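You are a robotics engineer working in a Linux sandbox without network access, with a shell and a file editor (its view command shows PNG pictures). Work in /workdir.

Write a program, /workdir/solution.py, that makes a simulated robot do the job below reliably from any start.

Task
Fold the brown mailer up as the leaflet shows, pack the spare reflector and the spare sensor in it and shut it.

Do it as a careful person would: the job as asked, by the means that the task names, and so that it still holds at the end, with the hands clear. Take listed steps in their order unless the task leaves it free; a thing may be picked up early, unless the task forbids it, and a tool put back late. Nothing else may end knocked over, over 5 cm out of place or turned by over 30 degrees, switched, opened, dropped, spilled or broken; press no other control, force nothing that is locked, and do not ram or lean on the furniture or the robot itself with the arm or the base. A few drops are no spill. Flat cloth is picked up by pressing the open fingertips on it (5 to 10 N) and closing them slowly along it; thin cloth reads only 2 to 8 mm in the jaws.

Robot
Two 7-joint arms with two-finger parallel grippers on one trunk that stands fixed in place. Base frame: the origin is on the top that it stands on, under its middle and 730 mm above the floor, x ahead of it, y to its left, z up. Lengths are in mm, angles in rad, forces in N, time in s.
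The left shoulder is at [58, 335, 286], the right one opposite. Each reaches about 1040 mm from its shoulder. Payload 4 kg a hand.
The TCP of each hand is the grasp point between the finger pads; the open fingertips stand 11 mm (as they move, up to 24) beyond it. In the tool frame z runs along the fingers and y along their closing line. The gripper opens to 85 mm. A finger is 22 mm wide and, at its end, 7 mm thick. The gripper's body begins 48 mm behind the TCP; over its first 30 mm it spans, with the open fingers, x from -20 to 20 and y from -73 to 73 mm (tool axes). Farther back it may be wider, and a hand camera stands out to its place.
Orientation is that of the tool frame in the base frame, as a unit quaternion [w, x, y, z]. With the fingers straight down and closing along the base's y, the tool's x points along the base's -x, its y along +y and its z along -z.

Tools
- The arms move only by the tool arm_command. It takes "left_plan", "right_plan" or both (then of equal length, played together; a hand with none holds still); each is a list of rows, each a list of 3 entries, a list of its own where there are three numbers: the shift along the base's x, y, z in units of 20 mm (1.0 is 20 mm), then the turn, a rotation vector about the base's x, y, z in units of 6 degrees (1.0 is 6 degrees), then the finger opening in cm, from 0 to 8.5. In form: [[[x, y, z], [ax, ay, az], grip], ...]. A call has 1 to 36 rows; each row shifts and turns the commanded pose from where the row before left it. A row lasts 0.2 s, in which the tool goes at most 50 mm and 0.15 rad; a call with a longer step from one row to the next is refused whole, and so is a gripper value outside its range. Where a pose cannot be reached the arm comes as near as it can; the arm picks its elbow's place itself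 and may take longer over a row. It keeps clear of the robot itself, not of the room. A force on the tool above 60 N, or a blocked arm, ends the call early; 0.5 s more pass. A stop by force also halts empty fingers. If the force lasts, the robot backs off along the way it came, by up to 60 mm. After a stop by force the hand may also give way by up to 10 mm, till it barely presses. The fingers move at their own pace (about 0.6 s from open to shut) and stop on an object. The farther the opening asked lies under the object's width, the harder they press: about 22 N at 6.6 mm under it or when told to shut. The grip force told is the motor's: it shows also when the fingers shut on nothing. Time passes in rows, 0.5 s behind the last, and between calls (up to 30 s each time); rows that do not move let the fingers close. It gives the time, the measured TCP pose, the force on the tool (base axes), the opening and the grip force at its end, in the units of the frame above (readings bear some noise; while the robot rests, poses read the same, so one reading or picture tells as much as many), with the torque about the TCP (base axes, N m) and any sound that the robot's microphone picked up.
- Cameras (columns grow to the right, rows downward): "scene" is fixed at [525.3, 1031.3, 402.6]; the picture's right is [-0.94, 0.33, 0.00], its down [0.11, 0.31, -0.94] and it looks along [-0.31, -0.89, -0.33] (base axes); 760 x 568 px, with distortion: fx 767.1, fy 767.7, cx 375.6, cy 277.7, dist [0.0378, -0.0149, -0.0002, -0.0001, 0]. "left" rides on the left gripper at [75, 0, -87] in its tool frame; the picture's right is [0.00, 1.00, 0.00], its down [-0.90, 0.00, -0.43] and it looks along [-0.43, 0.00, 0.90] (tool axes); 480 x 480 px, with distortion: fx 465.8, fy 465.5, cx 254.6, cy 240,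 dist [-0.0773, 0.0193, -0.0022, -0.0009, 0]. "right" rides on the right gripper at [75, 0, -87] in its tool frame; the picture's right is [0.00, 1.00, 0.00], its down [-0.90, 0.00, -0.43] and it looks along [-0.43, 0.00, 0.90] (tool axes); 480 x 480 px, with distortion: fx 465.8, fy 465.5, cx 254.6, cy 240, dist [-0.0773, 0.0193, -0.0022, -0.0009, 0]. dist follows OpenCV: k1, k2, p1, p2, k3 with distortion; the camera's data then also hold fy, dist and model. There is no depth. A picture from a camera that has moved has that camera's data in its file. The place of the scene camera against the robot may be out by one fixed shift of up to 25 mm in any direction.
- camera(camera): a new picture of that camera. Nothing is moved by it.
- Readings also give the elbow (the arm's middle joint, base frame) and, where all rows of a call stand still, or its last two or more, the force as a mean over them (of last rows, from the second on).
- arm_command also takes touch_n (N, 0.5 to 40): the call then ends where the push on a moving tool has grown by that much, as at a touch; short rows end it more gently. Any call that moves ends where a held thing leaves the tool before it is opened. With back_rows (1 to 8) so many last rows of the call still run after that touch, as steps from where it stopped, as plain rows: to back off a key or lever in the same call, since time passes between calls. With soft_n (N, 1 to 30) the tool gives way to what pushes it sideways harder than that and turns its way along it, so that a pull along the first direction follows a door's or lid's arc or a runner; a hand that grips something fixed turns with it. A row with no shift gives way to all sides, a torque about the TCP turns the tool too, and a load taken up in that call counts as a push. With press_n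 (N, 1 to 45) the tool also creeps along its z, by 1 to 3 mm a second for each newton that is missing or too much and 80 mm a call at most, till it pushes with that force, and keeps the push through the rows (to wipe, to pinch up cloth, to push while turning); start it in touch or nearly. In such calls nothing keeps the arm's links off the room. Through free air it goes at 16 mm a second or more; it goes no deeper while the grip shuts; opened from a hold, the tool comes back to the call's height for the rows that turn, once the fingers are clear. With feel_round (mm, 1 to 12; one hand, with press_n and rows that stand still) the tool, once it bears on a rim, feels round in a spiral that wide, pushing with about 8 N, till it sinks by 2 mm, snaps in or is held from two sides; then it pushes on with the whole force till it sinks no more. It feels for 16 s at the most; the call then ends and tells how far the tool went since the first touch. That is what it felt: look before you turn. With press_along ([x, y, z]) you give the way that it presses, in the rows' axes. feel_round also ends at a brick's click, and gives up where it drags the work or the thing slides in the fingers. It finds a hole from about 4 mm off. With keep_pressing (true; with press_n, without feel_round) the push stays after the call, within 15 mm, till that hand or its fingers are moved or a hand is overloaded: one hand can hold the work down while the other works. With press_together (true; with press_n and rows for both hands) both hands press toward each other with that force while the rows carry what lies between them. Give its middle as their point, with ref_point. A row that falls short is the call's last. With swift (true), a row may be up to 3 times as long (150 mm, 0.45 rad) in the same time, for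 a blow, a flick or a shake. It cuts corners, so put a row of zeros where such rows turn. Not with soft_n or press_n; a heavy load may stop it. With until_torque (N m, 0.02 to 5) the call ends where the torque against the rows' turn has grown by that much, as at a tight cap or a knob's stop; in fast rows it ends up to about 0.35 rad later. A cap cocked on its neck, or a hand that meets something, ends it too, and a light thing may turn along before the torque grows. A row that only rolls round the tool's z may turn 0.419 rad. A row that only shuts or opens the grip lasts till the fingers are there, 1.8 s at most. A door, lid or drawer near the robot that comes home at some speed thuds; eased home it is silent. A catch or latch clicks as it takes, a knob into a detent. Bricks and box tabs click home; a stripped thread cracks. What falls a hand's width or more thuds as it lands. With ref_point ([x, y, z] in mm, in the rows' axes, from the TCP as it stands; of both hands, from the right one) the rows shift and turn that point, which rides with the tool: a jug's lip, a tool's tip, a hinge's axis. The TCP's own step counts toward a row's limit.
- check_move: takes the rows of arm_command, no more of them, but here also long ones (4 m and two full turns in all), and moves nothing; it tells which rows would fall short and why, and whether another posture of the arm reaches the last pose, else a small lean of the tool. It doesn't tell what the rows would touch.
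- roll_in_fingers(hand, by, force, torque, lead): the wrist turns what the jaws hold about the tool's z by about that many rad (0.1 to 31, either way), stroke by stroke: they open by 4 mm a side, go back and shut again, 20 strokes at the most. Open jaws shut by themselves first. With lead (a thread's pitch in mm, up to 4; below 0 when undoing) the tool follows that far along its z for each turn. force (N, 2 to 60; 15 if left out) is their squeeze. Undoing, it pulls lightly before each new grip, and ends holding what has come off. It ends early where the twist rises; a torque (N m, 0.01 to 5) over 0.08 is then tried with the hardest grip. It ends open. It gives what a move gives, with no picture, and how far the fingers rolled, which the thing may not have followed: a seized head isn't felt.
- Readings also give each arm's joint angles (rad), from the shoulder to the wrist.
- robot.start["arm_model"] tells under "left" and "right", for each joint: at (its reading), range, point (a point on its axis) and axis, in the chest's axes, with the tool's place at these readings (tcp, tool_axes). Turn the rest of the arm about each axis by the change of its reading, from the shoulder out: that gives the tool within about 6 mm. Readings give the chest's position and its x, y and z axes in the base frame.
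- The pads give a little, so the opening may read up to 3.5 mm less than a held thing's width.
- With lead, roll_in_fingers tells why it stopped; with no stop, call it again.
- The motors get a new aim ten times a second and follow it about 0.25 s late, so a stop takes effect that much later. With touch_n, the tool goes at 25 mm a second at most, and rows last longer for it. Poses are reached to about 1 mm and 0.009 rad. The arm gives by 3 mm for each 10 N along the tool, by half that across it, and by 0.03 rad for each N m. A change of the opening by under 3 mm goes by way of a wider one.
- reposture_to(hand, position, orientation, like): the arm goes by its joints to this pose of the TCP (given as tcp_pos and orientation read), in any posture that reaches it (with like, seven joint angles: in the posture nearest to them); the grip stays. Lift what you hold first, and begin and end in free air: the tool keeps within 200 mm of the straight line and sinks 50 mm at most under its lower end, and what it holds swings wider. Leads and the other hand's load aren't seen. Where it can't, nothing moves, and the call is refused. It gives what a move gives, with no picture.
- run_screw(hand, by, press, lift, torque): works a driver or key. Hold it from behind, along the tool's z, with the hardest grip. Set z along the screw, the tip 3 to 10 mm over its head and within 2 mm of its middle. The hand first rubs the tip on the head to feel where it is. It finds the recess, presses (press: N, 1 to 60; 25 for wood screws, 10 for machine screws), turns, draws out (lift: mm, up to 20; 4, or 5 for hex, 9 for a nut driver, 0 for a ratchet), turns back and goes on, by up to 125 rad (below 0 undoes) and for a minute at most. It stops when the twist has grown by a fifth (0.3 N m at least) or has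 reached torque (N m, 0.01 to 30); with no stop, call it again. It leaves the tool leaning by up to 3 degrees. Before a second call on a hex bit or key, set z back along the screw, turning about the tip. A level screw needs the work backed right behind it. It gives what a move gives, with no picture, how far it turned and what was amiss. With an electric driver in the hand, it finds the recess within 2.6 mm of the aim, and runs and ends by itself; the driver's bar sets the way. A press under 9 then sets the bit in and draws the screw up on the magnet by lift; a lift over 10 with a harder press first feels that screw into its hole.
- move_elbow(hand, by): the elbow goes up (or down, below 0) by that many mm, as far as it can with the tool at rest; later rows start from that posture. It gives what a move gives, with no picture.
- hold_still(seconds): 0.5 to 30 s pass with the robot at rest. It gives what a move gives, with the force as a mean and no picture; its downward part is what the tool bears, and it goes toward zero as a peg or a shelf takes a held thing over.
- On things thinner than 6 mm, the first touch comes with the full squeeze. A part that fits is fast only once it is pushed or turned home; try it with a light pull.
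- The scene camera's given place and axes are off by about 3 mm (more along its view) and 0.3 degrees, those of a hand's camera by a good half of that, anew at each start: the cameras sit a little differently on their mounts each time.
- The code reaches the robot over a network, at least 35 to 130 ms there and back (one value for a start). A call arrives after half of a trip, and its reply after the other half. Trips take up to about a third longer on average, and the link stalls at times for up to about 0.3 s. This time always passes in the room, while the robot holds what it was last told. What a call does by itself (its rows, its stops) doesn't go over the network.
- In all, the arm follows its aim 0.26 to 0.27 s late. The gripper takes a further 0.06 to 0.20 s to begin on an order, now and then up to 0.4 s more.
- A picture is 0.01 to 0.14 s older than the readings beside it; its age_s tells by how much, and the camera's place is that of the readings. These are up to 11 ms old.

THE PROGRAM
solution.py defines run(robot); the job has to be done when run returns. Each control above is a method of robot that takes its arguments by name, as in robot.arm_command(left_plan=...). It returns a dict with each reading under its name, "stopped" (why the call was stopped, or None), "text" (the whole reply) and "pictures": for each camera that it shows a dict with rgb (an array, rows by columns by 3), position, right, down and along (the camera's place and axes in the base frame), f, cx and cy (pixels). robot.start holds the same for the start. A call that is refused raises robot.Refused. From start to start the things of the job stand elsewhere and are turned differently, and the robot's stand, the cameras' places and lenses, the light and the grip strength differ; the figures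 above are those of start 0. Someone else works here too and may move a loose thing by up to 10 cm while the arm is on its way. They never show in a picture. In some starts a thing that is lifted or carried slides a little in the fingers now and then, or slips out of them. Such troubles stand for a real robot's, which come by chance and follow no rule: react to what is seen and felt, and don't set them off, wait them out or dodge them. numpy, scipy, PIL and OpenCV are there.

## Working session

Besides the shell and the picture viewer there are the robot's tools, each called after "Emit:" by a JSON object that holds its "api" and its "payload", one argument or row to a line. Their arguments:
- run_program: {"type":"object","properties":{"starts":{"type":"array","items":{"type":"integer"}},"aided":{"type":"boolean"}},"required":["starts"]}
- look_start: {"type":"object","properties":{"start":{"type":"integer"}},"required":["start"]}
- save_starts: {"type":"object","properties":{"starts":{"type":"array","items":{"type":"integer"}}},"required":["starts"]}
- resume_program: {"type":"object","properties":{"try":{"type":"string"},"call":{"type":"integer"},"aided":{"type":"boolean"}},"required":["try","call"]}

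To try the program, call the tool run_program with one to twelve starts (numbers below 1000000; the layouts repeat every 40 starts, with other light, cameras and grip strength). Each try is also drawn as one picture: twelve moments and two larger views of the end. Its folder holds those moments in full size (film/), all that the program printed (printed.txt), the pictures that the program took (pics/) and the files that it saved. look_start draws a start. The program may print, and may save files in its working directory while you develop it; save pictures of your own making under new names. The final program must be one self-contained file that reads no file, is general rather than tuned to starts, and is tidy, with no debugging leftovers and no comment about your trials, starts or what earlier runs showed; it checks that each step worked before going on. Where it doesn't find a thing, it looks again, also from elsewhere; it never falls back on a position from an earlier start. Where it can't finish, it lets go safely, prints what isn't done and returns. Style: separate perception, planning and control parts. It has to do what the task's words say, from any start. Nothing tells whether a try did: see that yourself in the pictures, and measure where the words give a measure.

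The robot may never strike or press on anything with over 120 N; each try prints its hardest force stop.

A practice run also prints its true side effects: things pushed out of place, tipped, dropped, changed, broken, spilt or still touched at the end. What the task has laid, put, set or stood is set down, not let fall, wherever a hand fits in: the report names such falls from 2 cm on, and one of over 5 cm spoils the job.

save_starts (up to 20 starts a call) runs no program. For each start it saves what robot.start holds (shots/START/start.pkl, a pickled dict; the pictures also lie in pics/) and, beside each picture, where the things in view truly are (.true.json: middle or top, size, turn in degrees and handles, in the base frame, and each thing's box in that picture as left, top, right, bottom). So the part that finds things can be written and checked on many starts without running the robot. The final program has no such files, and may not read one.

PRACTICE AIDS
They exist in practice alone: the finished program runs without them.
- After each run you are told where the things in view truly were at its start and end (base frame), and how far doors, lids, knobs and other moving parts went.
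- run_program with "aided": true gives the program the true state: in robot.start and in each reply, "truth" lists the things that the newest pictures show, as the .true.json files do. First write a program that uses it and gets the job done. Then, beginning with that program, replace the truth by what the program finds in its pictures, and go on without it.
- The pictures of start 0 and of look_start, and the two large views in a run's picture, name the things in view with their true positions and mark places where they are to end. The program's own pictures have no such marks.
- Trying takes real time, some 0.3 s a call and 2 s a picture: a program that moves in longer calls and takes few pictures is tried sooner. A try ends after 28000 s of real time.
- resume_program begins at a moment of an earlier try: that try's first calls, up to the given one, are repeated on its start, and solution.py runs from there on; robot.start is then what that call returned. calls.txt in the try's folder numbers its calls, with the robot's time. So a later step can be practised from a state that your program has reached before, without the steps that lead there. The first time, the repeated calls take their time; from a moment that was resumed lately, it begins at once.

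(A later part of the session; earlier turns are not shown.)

Emit:
{"api": "run_program", "payload": {
  "starts": [3,9,11,12,22,23],
  "aided": true
}}

```text
start 3: the program ran to its end; ended at 41 s after 23 calls; force stops 0; side effects: none; picture: runs/040_start3/film.png
truly, at the start (base frame, mm): brown mailer middle [177.0, 94.0, 2.0], turned -115.0 degrees; spare reflector middle [163.0, -202.0, 9.0], turned -124.0 degrees; brown mailer inside top [180.0, 93.0, 3.0], turned -115.0 degrees; spare sensor middle [313.0, 363.0, 11.0], turned -155.0 degrees; leaflet middle [496.0, 413.0, 133.0], turned -88.0 degrees; brown mailer lid middle [352.0, 11.0, 2.0], turned to -0.0 degrees (shut 90.0, open 0.0); brown mailer tuck flap middle [436.0, -29.0, 2.0], turned to -0.0 degrees (shut 90.0, open 0.0); brown mailer left lid wing middle [405.0, 119.0, 2.0], turned to 0.0 degrees (shut 90.0, open 0.0); brown mailer back wall middle [265.0, 52.0, 2.0], turned to -0.0 degrees (shut 90.0, open 0.0); brown mailer right lid wing middle [302.0, -99.0, 2.0], turned to 0.0 degrees (shut 90.0, open 0.0); brown mailer left back ear middle [322.0, 175.0, 2.0], turned to 0.0 degrees (shut 90.0, open 0.0); brown mailer right back ear middle [206.0, -69.0, 2.0], turned to 0.0 degrees (shut 90.0, open 0.0); brown mailer left inner wall middle [266.0, 283.0, 2.0], turned to 0.0 degrees (shut 90.0, open 0.0); brown mailer left outer wall middle [237.0, 221.0, 2.0], turned to 0.0 degrees (shut 90.0, open 0.0); brown mailer left wall top middle [252.0, 252.0, 2.0], turned to 0.0 degrees (shut 90.0, open 0.0); brown mailer right outer wall middle [117.0, -32.0, 2.0], turned to 0.0 degrees (shut 90.0, open 0.0)
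truly, at the end (base frame, mm): brown mailer middle [177.0, 94.0, 2.0], turned -115.0 degrees; spare reflector middle [163.0, -202.0, 9.0], turned -124.0 degrees; brown mailer inside top [180.0, 93.0, 3.0], turned -115.0 degrees; spare sensor middle [313.0, 363.0, 11.0], turned -155.0 degrees; leaflet middle [496.0, 413.0, 133.0], turned -88.0 degrees; brown mailer left inner wall middle [266.0, 283.0, 2.0], turned to 0.0 degrees (shut 90.0, open 0.0); brown mailer left wall top middle [252.0, 252.0, 2.0], turned to 0.0 degrees (shut 90.0, open 0.0); brown mailer left back ear middle [322.0, 175.0, 2.0], turned to 0.0 degrees (shut 90.0, open 0.0); brown mailer left outer wall middle [237.0, 221.0, 2.0], turned to 0.0 degrees (shut 90.0, open 0.0); brown mailer left lid wing middle [405.0, 119.0, 2.0], turned to 0.0 degrees (shut 90.0, open 0.0); brown mailer right lid wing middle [302.0, -99.0, 2.0], turned to 0.0 degrees (shut 90.0, open 0.0); brown mailer left front ear middle [147.0, 258.0, 2.0], turned to -0.0 degrees (shut 90.0, open 0.0); brown mailer back wall middle [265.0, 52.0, 2.0], turned to -0.0 degrees (shut 90.0, open 0.0); brown mailer tuck flap middle [436.0, -29.0, 2.0], turned to -0.0 degrees (shut 90.0, open 0.0); brown mailer right back ear middle [206.0, -69.0, 2.0], turned to 0.0 degrees (shut 90.0, open 0.0); brown mailer lid middle [352.0, 11.0, 2.0], turned to -0.0 degrees (shut 90.0, open 0.0)
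truly, parts that move: brown mailer lid turns from 90 (shut) to 0 (open) degrees: -0 at the start, -0 to -0 on the way, -0 at the end; brown mailer tuck flap turns from 90 (shut) to 0 (open) degrees: -0 at the start, -0 to -0 on the way, -0 at the end; brown mailer left lid wing turns from 90 (shut) to 0 (open) degrees: 0 at the start, 0 to 0 on the way, 0 at the end; brown mailer back wall turns from 90 (shut) to 0 (open) degrees: -0 at the start, -0 to -0 on the way, -0 at the end; brown mailer right lid wing turns from 90 (shut) to 0 (open) degrees: 0 at the start, 0 to 0 on the way, 0 at the end; brown mailer left back ear turns from 90 (shut) to 0 (open) degrees: 0 at the start, 0 to 0 on the way, 0 at the end; brown mailer right back ear turns from 90 (shut) to 0 (open) degrees: 0 at the start, 0 to 0 on the way, 0 at the end; brown mailer left inner wall turns from 90 (shut) to 0 (open) degrees: 0 at the start, 0 to 0 on the way, 0 at the end

start 9: the program ran to its end; ended at 44 s after 23 calls; force stops 0; side effects: none; picture: runs/040_start9/film.png
truly, at the start (base frame, mm): brown mailer middle [130.0, -121.0, 2.0], turned -91.0 degrees; spare reflector middle [82.0, -558.0, 9.0], turned 98.0 degrees; brown mailer inside top [134.0, -121.0, 3.0], turned -91.0 degrees; spare sensor middle [257.0, 226.0, 11.0], turned 43.0 degrees; leaflet middle [473.0, 209.0, 133.0], turned -82.0 degrees; brown mailer tuck flap middle [417.0, -125.0, 2.0], turned to -0.0 degrees (shut 90.0, open 0.0); brown mailer left lid wing middle [327.0, -3.0, 2.0], turned to 0.0 degrees (shut 90.0, open 0.0); brown mailer lid middle [324.0, -123.0, 2.0], turned to -0.0 degrees (shut 90.0, open 0.0); rusty roller middle [165.0, -934.0, 28.0], turned -90.0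 degrees; brown mailer left back ear middle [228.0, 13.0, 2.0], turned to 0.0 degrees (shut 90.0, open 0.0); brown mailer right lid wing middle [324.0, -244.0, 2.0], turned to 0.0 degrees (shut 90.0, open 0.0); roller cradle middle [165.0, -970.0, 10.0], turned -90.0 degrees
truly, at the end (base frame, mm): brown mailer middle [130.0, -121.0, 2.0], turned -91.0 degrees; spare reflector middle [82.0, -558.0, 9.0], turned 98.0 degrees; brown mailer inside top [134.0, -121.0, 3.0], turned -91.0 degrees; spare sensor middle [257.0, 226.0, 11.0], turned 43.0 degrees; leaflet middle [473.0, 209.0, 133.0], turned -82.0 degrees; brown mailer right lid wing middle [324.0, -244.0, 2.0], turned to 0.0 degrees (shut 90.0, open 0.0); brown mailer right back ear middle [224.0, -257.0, 2.0], turned to 0.0 degrees (shut 90.0, open 0.0); brown mailer tuck flap middle [417.0, -125.0, 2.0], turned to -0.0 degrees (shut 90.0, open 0.0); brown mailer lid middle [324.0, -123.0, 2.0], turned to -0.0 degrees (shut 90.0, open 0.0); brown mailer back wall middle [228.0, -122.0, 2.0], turned to -0.0 degrees (shut 90.0, open 0.0); brown mailer right wall top middle [127.0, -296.0, 2.0], turned to 0.0 degrees (shut 90.0, open 0.0); brown mailer right outer wall middle [128.0, -261.0, 2.0], turned to 0.0 degrees (shut 90.0, open 0.0); brown mailer right inner wall middle [127.0, -330.0, 2.0], turned to 0.0 degrees (shut 90.0, open 0.0); brown mailer left lid wing middle [327.0, -3.0, 2.0], turned to 0.0 degrees (shut 90.0, open 0.0)
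truly, parts that move: brown mailer tuck flap turns from 90 (shut) to 0 (open) degrees: -0 at the start, -0 to -0 on the way, -0 at the end; brown mailer left lid wing turns from 90 (shut) to 0 (open) degrees: 0 at the start, 0 to 0 on the way, 0 at the end; brown mailer lid turns from 90 (shut) to 0 (open) degrees: -0 at the start, -0 to -0 on the way, -0 at the end; brown mailer left back ear turns from 90 (shut) to 0 (open) degrees: 0 at the start, 0 to 0 on the way, 0 at the end; brown mailer right lid wing turns from 90 (shut) to 0 (open) degrees: 0 at the start, 0 to 0 on the way, 0 at the end; brown mailer right back ear turns from 90 (shut) to 0 (open) degrees: 0 at the start, 0 to 0 on the way, 0 at the end; brown mailer back wall turns from 90 (shut) to 0 (open) degrees: -0 at the start, -0 to -0 on the way, -0 at the end; brown mailer right outer wall turns from 90 (shut) to 0 (open) degrees: 0 at the start, 0 to 0 on the way, 0 at the end

start 11: the program ran to its end; ended at 37 s after 22 calls; force stops 0; side effects: none; picture: runs/040_start11/film.png
truly, at the start (base frame, mm): brown mailer middle [219.0, -35.0, 2.0], turned 91.0 degrees; spare reflector middle [278.0, 355.0, 9.0], turned 46.0 degrees; brown mailer inside top [215.0, -35.0, 3.0], turned 91.0 degrees; spare sensor middle [183.0, -407.0, 11.0], turned 97.0 degrees; brown mailer right front ear middle [315.0, 100.0, 2.0], turned to -0.0 degrees (shut 90.0, open 0.0); brown mailer left front ear middle [317.0, -169.0, 2.0], turned to -0.0 degrees (shut 90.0, open 0.0); brown mailer front wall middle [317.0, -34.0, 2.0], turned to 0.0 degrees (shut 90.0, open 0.0); brown mailer left inner wall middle [221.0, -245.0, 2.0], turned to 0.0 degrees (shut 90.0, open 0.0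); brown mailer right outer wall middle [218.0, 105.0, 2.0], turned to 0.0 degrees (shut 90.0, open 0.0); brown mailer right wall top middle [218.0, 139.0, 2.0], turned to 0.0 degrees (shut 90.0, open 0.0); brown mailer right inner wall middle [217.0, 174.0, 2.0], turned to 0.0 degrees (shut 90.0, open 0.0); brown mailer left wall top middle [221.0, -210.0, 2.0], turned to 0.0 degrees (shut 90.0, open 0.0); brown mailer left outer wall middle [220.0, -175.0, 2.0], turned to 0.0 degrees (shut 90.0, open 0.0)
truly, at the end (base frame, mm): brown mailer middle [219.0, -35.0, 2.0], turned 91.0 degrees; spare reflector middle [278.0, 355.0, 9.0], turned 46.0 degrees; brown mailer inside top [215.0, -35.0, 3.0], turned 91.0 degrees; spare sensor middle [183.0, -407.0, 11.0], turned 97.0 degrees; brown mailer left front ear middle [317.0, -169.0, 2.0], turned to -0.0 degrees (shut 90.0, open 0.0); brown mailer left inner wall middle [221.0, -245.0, 2.0], turned to 0.0 degrees (shut 90.0, open 0.0); brown mailer left wall top middle [221.0, -210.0, 2.0], turned to 0.0 degrees (shut 90.0, open 0.0); brown mailer left outer wall middle [220.0, -175.0, 2.0], turned to 0.0 degrees (shut 90.0, open 0.0); brown mailer right inner wall middle [217.0, 174.0, 2.0], turned to 0.0 degrees (shut 90.0, open 0.0); brown mailer right front ear middle [315.0, 100.0, 2.0], turned to -0.0 degrees (shut 90.0, open 0.0); brown mailer right wall top middle [218.0, 139.0, 2.0], turned to 0.0 degrees (shut 90.0, open 0.0); brown mailer right outer wall middle [218.0, 105.0, 2.0], turned to 0.0 degrees (shut 90.0, open 0.0); brown mailer front wall middle [317.0, -34.0, 2.0], turned to 0.0 degrees (shut 90.0, open 0.0); brown mailer left back ear middle [124.0, -171.0, 2.0], turned to 0.0 degrees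 (shut 90.0, open 0.0)
truly, parts that move: brown mailer right front ear turns from 90 (shut) to 0 (open) degrees: -0 at the start, -0 to -0 on the way, -0 at the end; brown mailer left front ear turns from 90 (shut) to 0 (open) degrees: -0 at the start, -0 to -0 on the way, -0 at the end; brown mailer front wall turns from 90 (shut) to 0 (open) degrees: 0 at the start, 0 to 0 on the way, 0 at the end; brown mailer left inner wall turns from 90 (shut) to 0 (open) degrees: 0 at the start, 0 to 0 on the way, 0 at the end; brown mailer right outer wall turns from 90 (shut) to 0 (open) degrees: 0 at the start, 0 to 0 on the way, 0 at the end; brown mailer right wall top turns from 90 (shut) to 0 (open) degrees: 0 at the start, 0 to 0 on the way, 0 at the end; brown mailer right inner wall turns from 90 (shut) to 0 (open) degrees: 0 at the start, 0 to 0 on the way, 0 at the end; brown mailer left wall top turns from 90 (shut) to 0 (open) degrees: 0 at the start, 0 to 0 on the way, 0 at the end

start 12: the program ran to its end; ended at 40 s after 23 calls; force stops 0; side effects: none; picture: runs/040_start12/film.png
truly, at the start (base frame, mm): brown mailer middle [229.0, -113.0, 2.0], turned 77.0 degrees; spare reflector middle [176.0, 210.0, 9.0], turned 5.0 degrees; brown mailer inside top [225.0, -112.0, 3.0], turned 77.0 degrees; spare sensor middle [216.0, -619.0, 11.0], turned -33.0 degrees; brown mailer right front ear middle [354.0, -3.0, 2.0], turned to -0.0 degrees (shut 90.0, open 0.0); brown mailer front wall middle [324.0, -135.0, 2.0], turned to 0.0 degrees (shut 90.0, open 0.0); brown mailer right outer wall middle [260.0, 24.0, 2.0], turned to 0.0 degrees (shut 90.0, open 0.0); brown mailer right wall top middle [268.0, 58.0, 2.0], turned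 to 0.0 degrees (shut 90.0, open 0.0); brown mailer right inner wall middle [276.0, 91.0, 2.0], turned to 0.0 degrees (shut 90.0, open 0.0); brown mailer right back ear middle [165.0, 41.0, 2.0], turned to 0.0 degrees (shut 90.0, open 0.0); brown mailer left front ear middle [292.0, -266.0, 2.0], turned to -0.0 degrees (shut 90.0, open 0.0); brown mailer back wall middle [133.0, -90.0, 2.0], turned to -0.0 degrees (shut 90.0, open 0.0); lid middle [280.0, -910.0, 22.0], turned -90.0 degrees; brown mailer left outer wall middle [197.0, -249.0, 2.0], turned to 0.0 degrees (shut 90.0, open 0.0); brown mailer left wall top middle [189.0, -283.0, 2.0], turned to 0.0 degrees (shut 90.0, open 0.0); leaflet middle [-171.0, -509.0, 133.0], turned 89.0 degrees
truly, at the end (base frame, mm): brown mailer middle [229.0, -113.0, 2.0], turned 77.0 degrees; spare reflector middle [195.0, 300.0, 9.0], turned 0.0 degrees; brown mailer inside top [225.0, -112.0, 3.0], turned 77.0 degrees; spare sensor middle [216.0, -619.0, 11.0], turned -33.0 degrees; brown mailer left front ear middle [292.0, -266.0, 2.0], turned to -0.0 degrees (shut 90.0, open 0.0); brown mailer front wall middle [324.0, -135.0, 2.0], turned to 0.0 degrees (shut 90.0, open 0.0); brown mailer left outer wall middle [197.0, -249.0, 2.0], turned to 0.0 degrees (shut 90.0, open 0.0); brown mailer left wall top middle [189.0, -283.0, 2.0], turned to 0.0 degrees (shut 90.0, open 0.0); brown mailer left inner wall middle [181.0, -316.0, 2.0], turned to 0.0 degrees (shut 90.0, open 0.0); brown mailer right inner wall middle [276.0, 91.0, 2.0], turned to 0.0 degrees (shut 90.0, open 0.0); brown mailer right wall top middle [268.0, 58.0, 2.0], turned to 0.0 degrees (shut 90.0, open 0.0); brown mailer left back ear middle [104.0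, -222.0, 2.0], turned to 0.0 degrees (shut 90.0, open 0.0); brown mailer right front ear middle [354.0, -3.0, 2.0], turned to -0.0 degrees (shut 90.0, open 0.0); brown mailer right outer wall middle [260.0, 24.0, 2.0], turned to 0.0 degrees (shut 90.0, open 0.0)
truly, parts that move: brown mailer right front ear turns from 90 (shut) to 0 (open) degrees: -0 at the start, -0 to -0 on the way, -0 at the end; brown mailer front wall turns from 90 (shut) to 0 (open) degrees: 0 at the start, 0 to 0 on the way, 0 at the end; brown mailer right outer wall turns from 90 (shut) to 0 (open) degrees: 0 at the start, 0 to 0 on the way, 0 at the end; brown mailer right wall top turns from 90 (shut) to 0 (open) degrees: 0 at the start, 0 to 0 on the way, 0 at the end; brown mailer right inner wall turns from 90 (shut) to 0 (open) degrees: 0 at the start, 0 to 0 on the way, 0 at the end; brown mailer right back ear turns from 90 (shut) to 0 (open) degrees: 0 at the start, 0 to 0 on the way, 0 at the end; brown mailer left front ear turns from 90 (shut) to 0 (open) degrees: -0 at the start, -0 to -0 on the way, -0 at the end; brown mailer back wall turns from 90 (shut) to 0 (open) degrees: -0 at the start, -0 to -0 on the way, -0 at the end

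start 22: the program ran to its end; ended at 44 s after 23 calls; force stops 0; side effects: none; picture: runs/040_start22/film.png
truly, at the start (base frame, mm): brown mailer middle [184.0, -117.0, 2.0], turned 103.0 degrees; spare reflector middle [245.0, 187.0, 9.0], turned 39.0 degrees; brown mailer inside top [180.0, -118.0, 3.0], turned 103.0 degrees; spare sensor middle [-7.0, -519.0, 11.0], turned 66.0 degrees; brown mailer front wall middle [279.0, -96.0, 2.0], turned to 0.0 degrees (shut 90.0, open 0.0); brown mailer left front ear middle [308.0, -227.0, 2.0], turned to -0.0 degrees (shut 90.0, open 0.0); brown mailer right front ear middle [248.0, 36.0, 2.0], turned to -0.0 degrees (shut 90.0, open 0.0); brown mailer left inner wall middle [231.0, -321.0, 2.0], turned to 0.0 degrees (shut 90.0, open 0.0); brown mailer left outer wall middle [215.0, -254.0, 2.0], turned to 0.0 degrees (shut 90.0, open 0.0); brown mailer left wall top middle [223.0, -288.0, 2.0], turned to 0.0 degrees (shut 90.0, open 0.0); brown mailer right outer wall middle [153.0, 19.0, 2.0], turned to 0.0 degrees (shut 90.0, open 0.0); brown mailer right wall top middle [145.0, 53.0, 2.0], turned to 0.0 degrees (shut 90.0, open 0.0); brown mailer right inner wall middle [138.0, 87.0, 2.0], turned to 0.0 degrees (shut 90.0, open 0.0); brown mailer back wall middle [88.0, -139.0, 2.0], turned to -0.0 degrees (shut 90.0, open 0.0)
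truly, at the end (base frame, mm): brown mailer middle [184.0, -117.0, 2.0], turned 103.0 degrees; spare reflector middle [245.0, 187.0, 9.0], turned 39.0 degrees; brown mailer inside top [180.0, -118.0, 3.0], turned 103.0 degrees; spare sensor middle [-7.0, -519.0, 11.0], turned 66.0 degrees; brown mailer left front ear middle [308.0, -227.0, 2.0], turned to -0.0 degrees (shut 90.0, open 0.0); brown mailer left inner wall middle [231.0, -321.0, 2.0], turned to 0.0 degrees (shut 90.0, open 0.0); brown mailer left wall top middle [223.0, -288.0, 2.0], turned to 0.0 degrees (shut 90.0, open 0.0); brown mailer left outer wall middle [215.0, -254.0, 2.0], turned to 0.0 degrees (shut 90.0, open 0.0); brown mailer front wall middle [279.0, -96.0, 2.0], turned to 0.0 degrees (shut 90.0, open 0.0); brown mailer left back ear middle [120.0, -270.0, 2.0], turned to 0.0 degrees (shut 90.0, open 0.0); brown mailer right front ear middle [248.0, 36.0, 2.0], turned to -0.0 degrees (shut 90.0, open 0.0)
truly, parts that move: brown mailer front wall turns from 90 (shut) to 0 (open) degrees: 0 at the start, 0 to 0 on the way, 0 at the end; brown mailer left front ear turns from 90 (shut) to 0 (open) degrees: -0 at the start, -0 to -0 on the way, -0 at the end; brown mailer right front ear turns from 90 (shut) to 0 (open) degrees: -0 at the start, -0 to -0 on the way, -0 at the end; brown mailer left inner wall turns from 90 (shut) to 0 (open) degrees: 0 at the start, 0 to 0 on the way, 0 at the end; brown mailer left outer wall turns from 90 (shut) to 0 (open) degrees: 0 at the start, 0 to 0 on the way, 0 at the end; brown mailer left wall top turns from 90 (shut) to 0 (open) degrees: 0 at the start, 0 to 0 on the way, 0 at the end; brown mailer right outer wall turns from 90 (shut) to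 0 (open) degrees: 0 at the start, 0 to 0 on the way, 0 at the end; brown mailer right wall top turns from 90 (shut) to 0 (open) degrees: 0 at the start, 0 to 0 on the way, 0 at the end

start 23: the program ran to its end; ended at 34 s after 20 calls; force stops 0; side effects: none; picture: runs/040_start23/film.png
truly, at the start (base frame, mm): brown mailer middle [198.0, 89.0, 2.0], turned 58.0 degrees; spare reflector middle [164.0, 402.0, 9.0], turned 45.0 degrees; brown mailer inside top [195.0, 91.0, 3.0], turned 58.0 degrees; spare sensor middle [44.0, -241.0, 11.0], turned 2.0 degrees; brown mailer front wall middle [281.0, 37.0, 2.0], turned to 0.0 degrees (shut 90.0, open 0.0); brown mailer right front ear middle [352.0, 152.0, 2.0], turned to -0.0 degrees (shut 90.0, open 0.0); brown mailer right outer wall middle [273.0, 207.0, 2.0], turned to 0.0 degrees (shut 90.0, open 0.0); brown mailer right inner wall middle [309.0, 266.0, 2.0], turned to 0.0 degrees (shut 90.0, open 0.0); brown mailer right wall top middle [291.0, 237.0, 2.0], turned to 0.0 degrees (shut 90.0, open 0.0); brown mailer left front ear middle [209.0, -77.0, 2.0], turned to -0.0 degrees (shut 90.0, open 0.0); brown mailer left outer wall middle [124.0, -30.0, 2.0], turned to 0.0 degrees (shut 90.0, open 0.0); brown mailer right back ear middle [188.0, 254.0, 2.0], turned to 0.0 degrees (shut 90.0, open 0.0); brown mailer back wall middle [115.0, 141.0, 2.0], turned to -0.0 degrees (shut 90.0, open 0.0); brown mailer left wall top middle [106.0, -60.0, 2.0], turned to 0.0 degrees (shut 90.0, open 0.0); brown mailer left inner wall middle [87.0, -89.0, 2.0], turned to 0.0 degrees (shut 90.0, open 0.0)
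truly, at the end (base frame, mm): brown mailer middle [198.0, 89.0, 2.0], turned 58.0 degrees; spare reflector middle [164.0, 402.0, 9.0], turned 45.0 degrees; brown mailer inside top [195.0, 91.0, 3.0], turned 58.0 degrees; spare sensor middle [44.0, -241.0, 11.0], turned 2.0 degrees; brown mailer right inner wall middle [309.0, 266.0, 2.0], turned to 0.0 degrees (shut 90.0, open 0.0); brown mailer right wall top middle [291.0, 237.0, 2.0], turned to 0.0 degrees (shut 90.0, open 0.0); brown mailer right outer wall middle [273.0, 207.0, 2.0], turned to 0.0 degrees (shut 90.0, open 0.0); brown mailer right front ear middle [352.0, 152.0, 2.0], turned to -0.0 degrees (shut 90.0, open 0.0); brown mailer right back ear middle [188.0, 254.0, 2.0], turned to 0.0 degrees (shut 90.0, open 0.0); brown mailer front wall middle [281.0, 37.0, 2.0], turned to 0.0 degrees (shut 90.0, open 0.0); brown mailer left front ear middle [209.0, -77.0, 2.0], turned to -0.0 degrees (shut 90.0, open 0.0); brown mailer right lid wing middle [96.0, 295.0, 2.0], turned to 0.0 degrees (shut 90.0, open 0.0)
truly, parts that move: brown mailer front wall turns from 90 (shut) to 0 (open) degrees: 0 at the start, 0 to 0 on the way, 0 at the end; brown mailer right front ear turns from 90 (shut) to 0 (open) degrees: -0 at the start, -0 to -0 on the way, -0 at the end; brown mailer right outer wall turns from 90 (shut) to 0 (open) degrees: 0 at the start, 0 to 0 on the way, 0 at the end; brown mailer right inner wall turns from 90 (shut) to 0 (open) degrees: 0 at the start, 0 to 0 on the way, 0 at the end; brown mailer right wall top turns from 90 (shut) to 0 (open) degrees: 0 at the start, 0 to 0 on the way, 0 at the end; brown mailer left front ear turns from 90 (shut) to 0 (open) degrees: -0 at the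 start, -0 to -0 on the way, -0 at the end; brown mailer left outer wall turns from 90 (shut) to 0 (open) degrees: 0 at the start, 0 to 0 on the way, 0 at the end; brown mailer right back ear turns from 90 (shut) to 0 (open) degrees: 0 at the start, 0 to 0 on the way, 0 at the end
```

```bash
cd /workdir; ls -d runs/* | tail -6; cat runs/*_start23/log.txt | cut -c1-700; ls -l --time-style=full-iso runs/04*/log.txt
```

```text
runs/040_start11
runs/040_start12
runs/040_start22
runs/040_start23
runs/040_start3
runs/040_start9
#2 10s run:277 l p298,242,400 e-2,2,0 F0,0,0 g85 r p300,-239,400 e0,1,0 F-1,0,1 g85 | box 198,89 58  
#5 14s run:277 l p380,151,400 e0,1,0 F0,1,0 g85 r p381,-151,400 e1,-1,0 F0,0,0 g85 | box 198,89 58  
#8 19s run:277 l p300,239,400 e0,-1,0 F0,0,1 g85 r p300,-239,399 e0,1,-1 F0,-1,0 g85 | box 198,89 58  
#11 23s run:279 l p380,301,331 e0,1,1 F0,-1,0 g85 r p379,-300,331 e-1,0,1 F0,0,-1 g85 | box 198,89 58  
spare reflector [164. 402.   9.] 51 right
check right {'stopped': None, 'text': 'right hand would fall short: row 5, 6, 7 (row 5: the arm would meet the other arm; short by 140.0 mm and 0.75 rad; no clear posture reaches the last pose from here; it does with the tool turned by [0.367, 0.367, 0.052] rad about the base axes)', 'right hand would fall short': 'row 5, 6, 7 (row 5: the arm would meet the other arm; short by 140.0 mm and 0.75 rad; no clear posture reaches the last pose from here; it does with the tool turned by [0.367, 0.367, 0.052] rad about the base axes)', 'truth': [{'name': 'brown mailer', 'centre': [198.0, 89.0, 2.0], 'size': [216.0, 133.0, 3.0], 'yaw': 58.0, 'tilt': 0, 'foot_top_z': [0.0, 3.0]}, {'name': 'spare refle
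spare reflector [164. 402.   9.] 57 left
check left {'stopped': None, 'text': 'every row is in reach', 'every row is in reach': '', 'truth': [{'name': 'brown mailer', 'centre': [198.0, 89.0, 2.0], 'size': [216.0, 133.0, 3.0], 'yaw': 58.0, 'tilt': 0, 'foot_top_z': [0.0, 3.0]}, {'name': 'spare reflector', 'centre': [164.0, 402.0, 9.0], 'size': [82.0, 52.0, 18.0], 'yaw': 45.0, 'tilt': 0, 'foot_top_z': [0.0, 18.0]}, {'name': 'brown mailer inside', 'top': [195.0, 91.0, 3.0], 'size': [172.0, 106.0], 'yaw': 58.0}, {'name': 'spare sensor', 'centre': [44.0, -241.0, 11.0], 'size': [82.0, 42.0, 21.0], 'yaw': 2.0, 'tilt': 0, 'foot_top_z': [0.0, 21.0]}, {'name': 'brown mailer right inner wall', 'centre': [309.0, 266.0, 2.0], 'handles': [[322.0,
#12 27s run:293 l p168,406,140 e0,0,-1 F0,1,0 g80 | box 198,89 58  
#14 29s run:293 l p168,406,71 e0,0,0 F0,0,0 g80 | box 198,89 58  
#16 34s run:294 l p380,300,330 e0,0,0 F0,0,1 g85 | box 198,89 58  
spare sensor [  44. -241.   11.] 45 left
check left {'stopped': None, 'text': 'left hand would fall short: row 2, 3, 4 (row 2: the arm would meet the other arm; short by 58.0 mm and 0.0 rad; no clear posture reaches the last pose from here)', 'left hand would fall short': 'row 2, 3, 4 (row 2: the arm would meet the other arm; short by 58.0 mm and 0.0 rad; no clear posture reaches the last pose from here)', 'truth': [{'name': 'brown mailer', 'centre': [198.0, 89.0, 2.0], 'size': [216.0, 133.0, 3.0], 'yaw': 58.0, 'tilt': 0, 'foot_top_z': [0.0, 3.0]}, {'name': 'spare reflector', 'centre': [164.0, 402.0, 9.0], 'size': [82.0, 52.0, 18.0], 'yaw': 45.0, 'tilt': 0, 'foot_top_z': [0.0, 18.0]}, {'name': 'brown mailer inside', 'top': [195.0, 
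spare sensor [  44. -241.   11.] 45 left
check left {'stopped': None, 'text': 'left hand would fall short: row 4, 5, 6 (row 4: the arm would meet the other arm; short by 50.0 mm and 0.227 rad; no clear posture reaches the last pose from here)', 'left hand would fall short': 'row 4, 5, 6 (row 4: the arm would meet the other arm; short by 50.0 mm and 0.227 rad; no clear posture reaches the last pose from here)', 'truth': [{'name': 'brown mailer', 'centre': [198.0, 89.0, 2.0], 'size': [216.0, 133.0, 3.0], 'yaw': 58.0, 'tilt': 0, 'foot_top_z': [0.0, 3.0]}, {'name': 'spare reflector', 'centre': [164.0, 402.0, 9.0], 'size': [82.0, 52.0, 18.0], 'yaw': 45.0, 'tilt': 0, 'foot_top_z': [0.0, 18.0]}, {'name': 'brown mailer inside', 'top': [195
-rw-r--r-- 1 agent agent  6235 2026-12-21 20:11:04.973465899 +0000 runs/040_start11/log.txt
-rw-r--r-- 1 agent agent  6273 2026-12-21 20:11:32.769466249 +0000 runs/040_start12/log.txt
-rw-r--r-- 1 agent agent  5100 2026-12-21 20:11:12.885465998 +0000 runs/040_start22/log.txt
-rw-r--r-- 1 agent agent 10907 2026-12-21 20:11:26.277466167 +0000 runs/040_start23/log.txt
-rw-r--r-- 1 agent agent  6981 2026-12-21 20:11:10.413465967 +0000 runs/040_start3/log.txt
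-rw-r--r-- 1 agent agent  6156 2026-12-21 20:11:15.201466028 +0000 runs/040_start9/log.txt
```

```bash
cd /workdir; ls; wc -l dev/*.py src/*.py
```

```text
L.sh
dev
keep
log.txt
mk.sh
pics
runs
shots
solution.py
src
start0
tab.py
   71 dev/base.py
    7 dev/cam.py
   32 dev/fake.py
    5 dev/lay.py
   72 dev/lib.py
   10 dev/m.py
  104 dev/model.py
   16 dev/p1.py
   13 dev/p2.py
   13 dev/p3.py
   11 dev/p4.py
   23 dev/probe.py
   38 dev/s1.py
   67 dev/s2.py
   51 dev/s3.py
   19 dev/top.py
  121 src/a_head.py
  122 src/c_control.py
   28 src/dbg.py
  823 total
```

```bash
cd /workdir; cat src/a_head.py src/dbg.py src/c_control.py
```

```text
"""Fold the flat brown mailer, pack the reflector and the sensor in it and shut it.

Parts: geometry (hand and mailer models), perception, control, planning, and the job's steps.
Lengths are in mm and angles in degrees. The mailer's own frame has u along its front wall,
v from the front wall toward the lid and z up; side +1 is the side of +u.
"""
import cv2
import numpy as np
from scipy.optimize import least_squares
from scipy.spatial.transform import Rotation

# ------------------------------------------------------------------------------------------
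# Geometry
# ------------------------------------------------------------------------------------------

X, Y, UP = np.eye(3)
HANDS = ("left", "right")
HAND = {1: "left", -1: "right"}
SIDE = {"left": 1, "right": -1}
SHOULDER = {"left": np.array([60., 330., 286.]), "right": np.array([60., -330., 286.])}
WRIST_BACK = 309.5
OPEN = 85


def vec(*values):
    return np.array(values, float)


def unit(a):
    return a / np.linalg.norm(a)


def sin(angle):
    return np.sin(np.radians(angle))


def cos(angle):
    return np.cos(np.radians(angle))


def wrap(angle):
    return (angle + 180) % 360 - 180


def bearing(a):
    return np.degrees(np.arctan2(a[1], a[0]))


def heading(angle):
    return vec(cos(angle), sin(angle), 0)


def turn(axis, angle=1.0):
    """The rotation by |axis| * angle degrees about axis."""
    return Rotation.from_rotvec(np.radians(angle) * np.asarray(axis, float)).as_matrix()


def turn_vector(rotation):
    return np.degrees(Rotation.from_matrix(rotation).as_rotvec())


def tool_frame(z, x):
    z = unit(z)
    x = unit(x - z * (x @ z))
    return np.column_stack([x, np.cross(z, x), z])


def tool(azimuth, forward=0.0, left=0.0):
    """Fingers down, the camera's side toward azimuth, the wrist leaning toward +x and +y."""
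    return turn(vec(-left, forward, 0)) @ tool_frame(-UP, heading(azimuth))


def tool_angles(rotation):
    """The azimuth and the lean (a turn vector) of a tool frame."""
    axis = np.cross(-UP, rotation[:, 2])
    size = np.linalg.norm(axis)
    lean = axis * np.degrees(np.arctan2(size, -rotation[2, 2])) / max(size, 1e-9)
    return bearing(turn(-lean) @ rotation[:, 0]), lean


def wrist_from_shoulder(hand, position, rotation):
    return position - WRIST_BACK * rotation[:, 2] - SHOULDER[hand]


def tip_length(opening):
    """How far the fingertips stand beyond the TCP."""
    return np.sqrt(57.5 ** 2 - (opening / 2 - 5.5) ** 2) - 33


def tip_corners(opening, fingers=(1, -1)):
    """Corners of the fingertips in tool axes, from the point midway between the tips."""
    profile = ((10.5, 0.5, 0), (10.5, 6.5, 0), (11, 0, -1), (11, 7, -1), (8, 13, -6.5))
    return np.array([(k * x, f * (opening / 2 + y), z) for f in fingers for k in (1, -1) for x, y, z in profile])


def tips_at(point, rotation, opening):
    """The waypoint that has the point midway between the fingertips."""
    return point - rotation[:, 2] * tip_length(opening), rotation, opening


def tips_against(point, direction, rotation, opening=0):
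    """The waypoint at which the fingertips, coming along direction, just touch the plane through point."""
    lead = (tip_corners(opening) @ rotation.T @ direction).max()
    return tips_at(point - lead * direction, rotation, opening)


def tips_on(point, rotation, opening=0):
    return tips_against(point, -UP, rotation, opening)


def with_grip(waypoint, opening):
    return waypoint[0], waypoint[1], opening


def shifted(waypoint, shift):
    return waypoint[0] + shift, waypoint[1], waypoint[2]


def drawn_back(waypoint, distance):
    return shifted(waypoint, -distance * waypoint[1][:, 2])

import sys, pickle, json
np.set_printoptions(precision=1, suppress=True, linewidth=200)
LOG=open('log.txt','w'); TRUTH={}; SEEN=[]; SHOTS=[]
SHORT={'front wall':'F','back wall':'B','lid':'Lid','tuck flap':'T','left front ear':'lfe','right front ear':'rfe','left back ear':'lbe','right back ear':'rbe','left outer wall':'lO','left wall top':'lT','left inner wall':'lI','right outer wall':'rO','right wall top':'rT','right inner wall':'rI','left lid wing':'lW','right lid wing':'rW'}
def dbg(*a): print(*a,file=LOG,flush=True)
def dbg_caller(n=3):
    f=sys._getframe(1); out=[]
    while f and len(out)<1:
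        if f.f_code.co_name not in('move','follow','travel','picture','dbg_move','dbg_note','<dictcomp>','<listcomp>'): out.append(f"{f.f_code.co_name}:{f.f_lineno}")
        f=f.f_back
    return out[0]
NCALL=[-1]
def dbg_note(r,camera=None):
    NCALL[0]+=1
    SEEN[:]=[t['name'] for t in r.get('truth',[])]
    for t in r.get('truth',[]): TRUTH[t['name']]=t
    if camera:
        with open('shots.jsonl','a') as f: print(json.dumps(dict(camera=camera,at=dbg_caller(),truth=TRUTH,seen=SEEN)),file=f)
def dbg_state():
    if 'brown mailer' not in TRUTH: return ''
    t=TRUTH['brown mailer']
    return f"box {t['centre'][0]:.0f},{t['centre'][1]:.0f} {t['yaw']:.0f} "+(f"t{t['tilt']} " if t['tilt'] else '')+' '.join(f"{v}={TRUTH['brown mailer '+k]['now']:.0f}" for k,v in SHORT.items() if 'brown mailer '+k in SEEN and abs(TRUTH['brown mailer '+k]['now'])>1.5)
def dbg_move(s,filled):
    f=lambda v:','.join(f'{x:.0f}' for x in v); o=f"#{NCALL[0]} {s.reply.get('clock',0):.0f}s {dbg_caller()}"
    for h in filled:
        p,R=s.pose(h); j=s.reply[h+'_joint angles'][6]
        o+=f" {h[0]} p{f(p)} e{f(p-filled[h][-1][0])} F{f(s.force(h))} g{s.opening(h):.0f}"+(f" j7={j}" if abs(j)>2.8 else '')
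    dbg(o.replace('-0,','0,').replace('-0 ','0 '),'|',dbg_state(),s.reply['stopped'] or '',*[l[:200] for l in s.reply['text'].split('\n') if 'reach' in l or 'heard' in l])

# ------------------------------------------------------------------------------------------
# Control
# ------------------------------------------------------------------------------------------


class StepFailed(Exception):
    """A step did not come out as it should."""


class Arms:
    """Takes the hands through waypoints (position, rotation, opening); None keeps an entry as it is."""

    ROWS = 36

    def __init__(self, robot):
        self.robot = robot
        self.reply = robot.start
        self.aim = {hand: self.pose(hand) for hand in HANDS}
        self.grip = {hand: float(np.clip(self.opening(hand), 0, OPEN)) for hand in HANDS}
        self.heard = ""
        dbg_note(robot.start)  #DBG

    def pose(self, hand):
        w, x, y, z = self.reply[hand + "_orientation"]
        return vec(*self.reply[hand + "_tcp_pos"]), Rotation.from_quat([x, y, z, w]).as_matrix()

    def force(self, hand):
        return vec(*self.reply[hand + "_contact_force"])

    def opening(self, hand):
        return self.reply[hand + "_opening"]

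    def here(self, hand):
        return (*self.aim[hand], self.grip[hand])

    def picture(self, camera):
        reply = self.robot.camera(camera=camera)
        dbg_note(reply, camera)  #DBG
        return View(camera, reply["pictures"][camera])

    def _rows(self, paths, speed, spin):
        """Rows for each hand, the waypoint that each row leads to, and the waypoints filled in."""
        rows, filled, owner = {hand: [] for hand in paths}, {hand: [] for hand in paths}, []
        for i in range(max(map(len, paths.values()))):
            steps = {}
            for hand, path in paths.items():
                last = filled[hand][-1] if i else self.here(hand)
                new = [old if entry is None else entry for entry, old in zip(path[min(i, len(path) - 1)], last)]
                filled[hand].append(new)
                steps[hand] = new[0] - last[0], turn_vector(new[1] @ last[1].T), new[2]
            count = int(max(1, *(np.ceil(max(np.linalg.norm(shift) / speed, np.linalg.norm(twist) / spin))
                                 for shift, twist, _ in steps.values())))
            for hand, (shift, twist, opening) in steps.items():
                rows[hand] += [[(shift / count / 20).tolist(), (twist / count / 6).tolist(), opening / 10]] * count
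            owner += [i] * count
        return rows, owner, filled

    def move(self, paths, speed=45, spin=8, carrying=False, **options):
        """Plays the paths together, at speed mm and spin degrees a row. Tells whether they ran to their end."""
        rows, owner, filled = self._rows(paths, speed, spin)
        self.heard, short = "", False
        for first in range(0, len(owner), self.ROWS):
            plans = {hand + "_plan": rows[hand][first:first + self.ROWS] for hand in paths}
            self.reply = self.robot.arm_command(**plans, **options)
            self.heard += "".join(line for line in self.reply["text"].split("\n") if "heard" in line)
            short = short or "out of reach" in self.reply["text"]
            dbg_note(self.reply)  #DBG
            if self.reply["stopped"]:
                break
        stopped = self.reply["stopped"]
        dbg_move(self, filled)  #DBG
        for hand in paths:
            self.aim[hand] = self.pose(hand) if stopped or short else tuple(filled[hand][-1][:2])
            self.grip[hand] = filled[hand][-1][2]
        if stopped and "left the tool" in stopped and not carrying:
            row = first + int(stopped.split("row ")[1].split()[0].strip(":")) - 1
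            rest = owner[min(row, len(owner) - 1)]
            return self.move({hand: filled[hand][rest:] for hand in paths}, speed, spin, **options)
        return not stopped

    def follow(self, hand, path, speed=45, spin=8, **options):
        return self.move({hand: path}, speed, spin, **options)

    def route(self, hand, goal, height=None, start=None):
        """Waypoints up, over and down to goal, turning the way that the last joint allows."""
        p0, r0, _ = start or self.here(hand)
        p1, r1, opening = goal
        height = max(p0[2], p1[2]) if height is None else height
        (az0, lean0), (az1, lean1) = tool_angles(r0), tool_angles(r1)
        out0, out1 = (bearing(wrist_from_shoulder(hand, p, r)) for p, r in ((p0, r0), (p1, r1)))
        wound = 0 if start else -SIDE[hand] * np.degrees(self.reply[hand + "_joint angles"][6])
        twist = wrap(az1 - out1) - (wound + wrap(az0 - out0 - wound)) + out1 - out0
        path = [(vec(p0[0], p0[1], height), r0, None)]
        for k in np.linspace(0, 1, int(abs(twist) // 60) + 2)[1:]:
            point = vec(*(p0 + k * (p1 - p0))[:2], height)
            path.append((point, turn(lean0 + k * (lean1 - lean0)) @ tool(az0 + k * twist), opening))
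        return path + [goal]

    def travel(self, goals, height=None, **options):
        """Goes through free air to a waypoint for each hand, and comes to rest there."""
        paths = {hand: self.route(hand, goal, height) for hand, goal in goals.items()}
        length = max(map(len, paths.values()))
        for path in paths.values():
            path[-1:-1] = [path[-2]] * (length - len(path))
            path += [path[-1]] * 3
        if not self.move(paths, **options):
            raise StepFailed("a hand was stopped on its way: " + self.reply["stopped"])
        for hand, goal in goals.items():
            self.aim[hand] = self.pose(hand)
            if np.linalg.norm(self.aim[hand][0] - goal[0]) > 25:
                raise StepFailed(f"the {hand} hand could not reach its place")

    def reaches(self, hand, path):
        """Asks the robot whether the hand can go along the path."""
        rows, _, _ = self._rows({hand: path}, 1000, 90)
        try:
            reply = self.robot.check_move(**{hand + "_plan": rows[hand]})
        except self.robot.Refused:
            return False
        dbg("check", hand, reply)  #DBG
        return "short" not in reply["text"]
```

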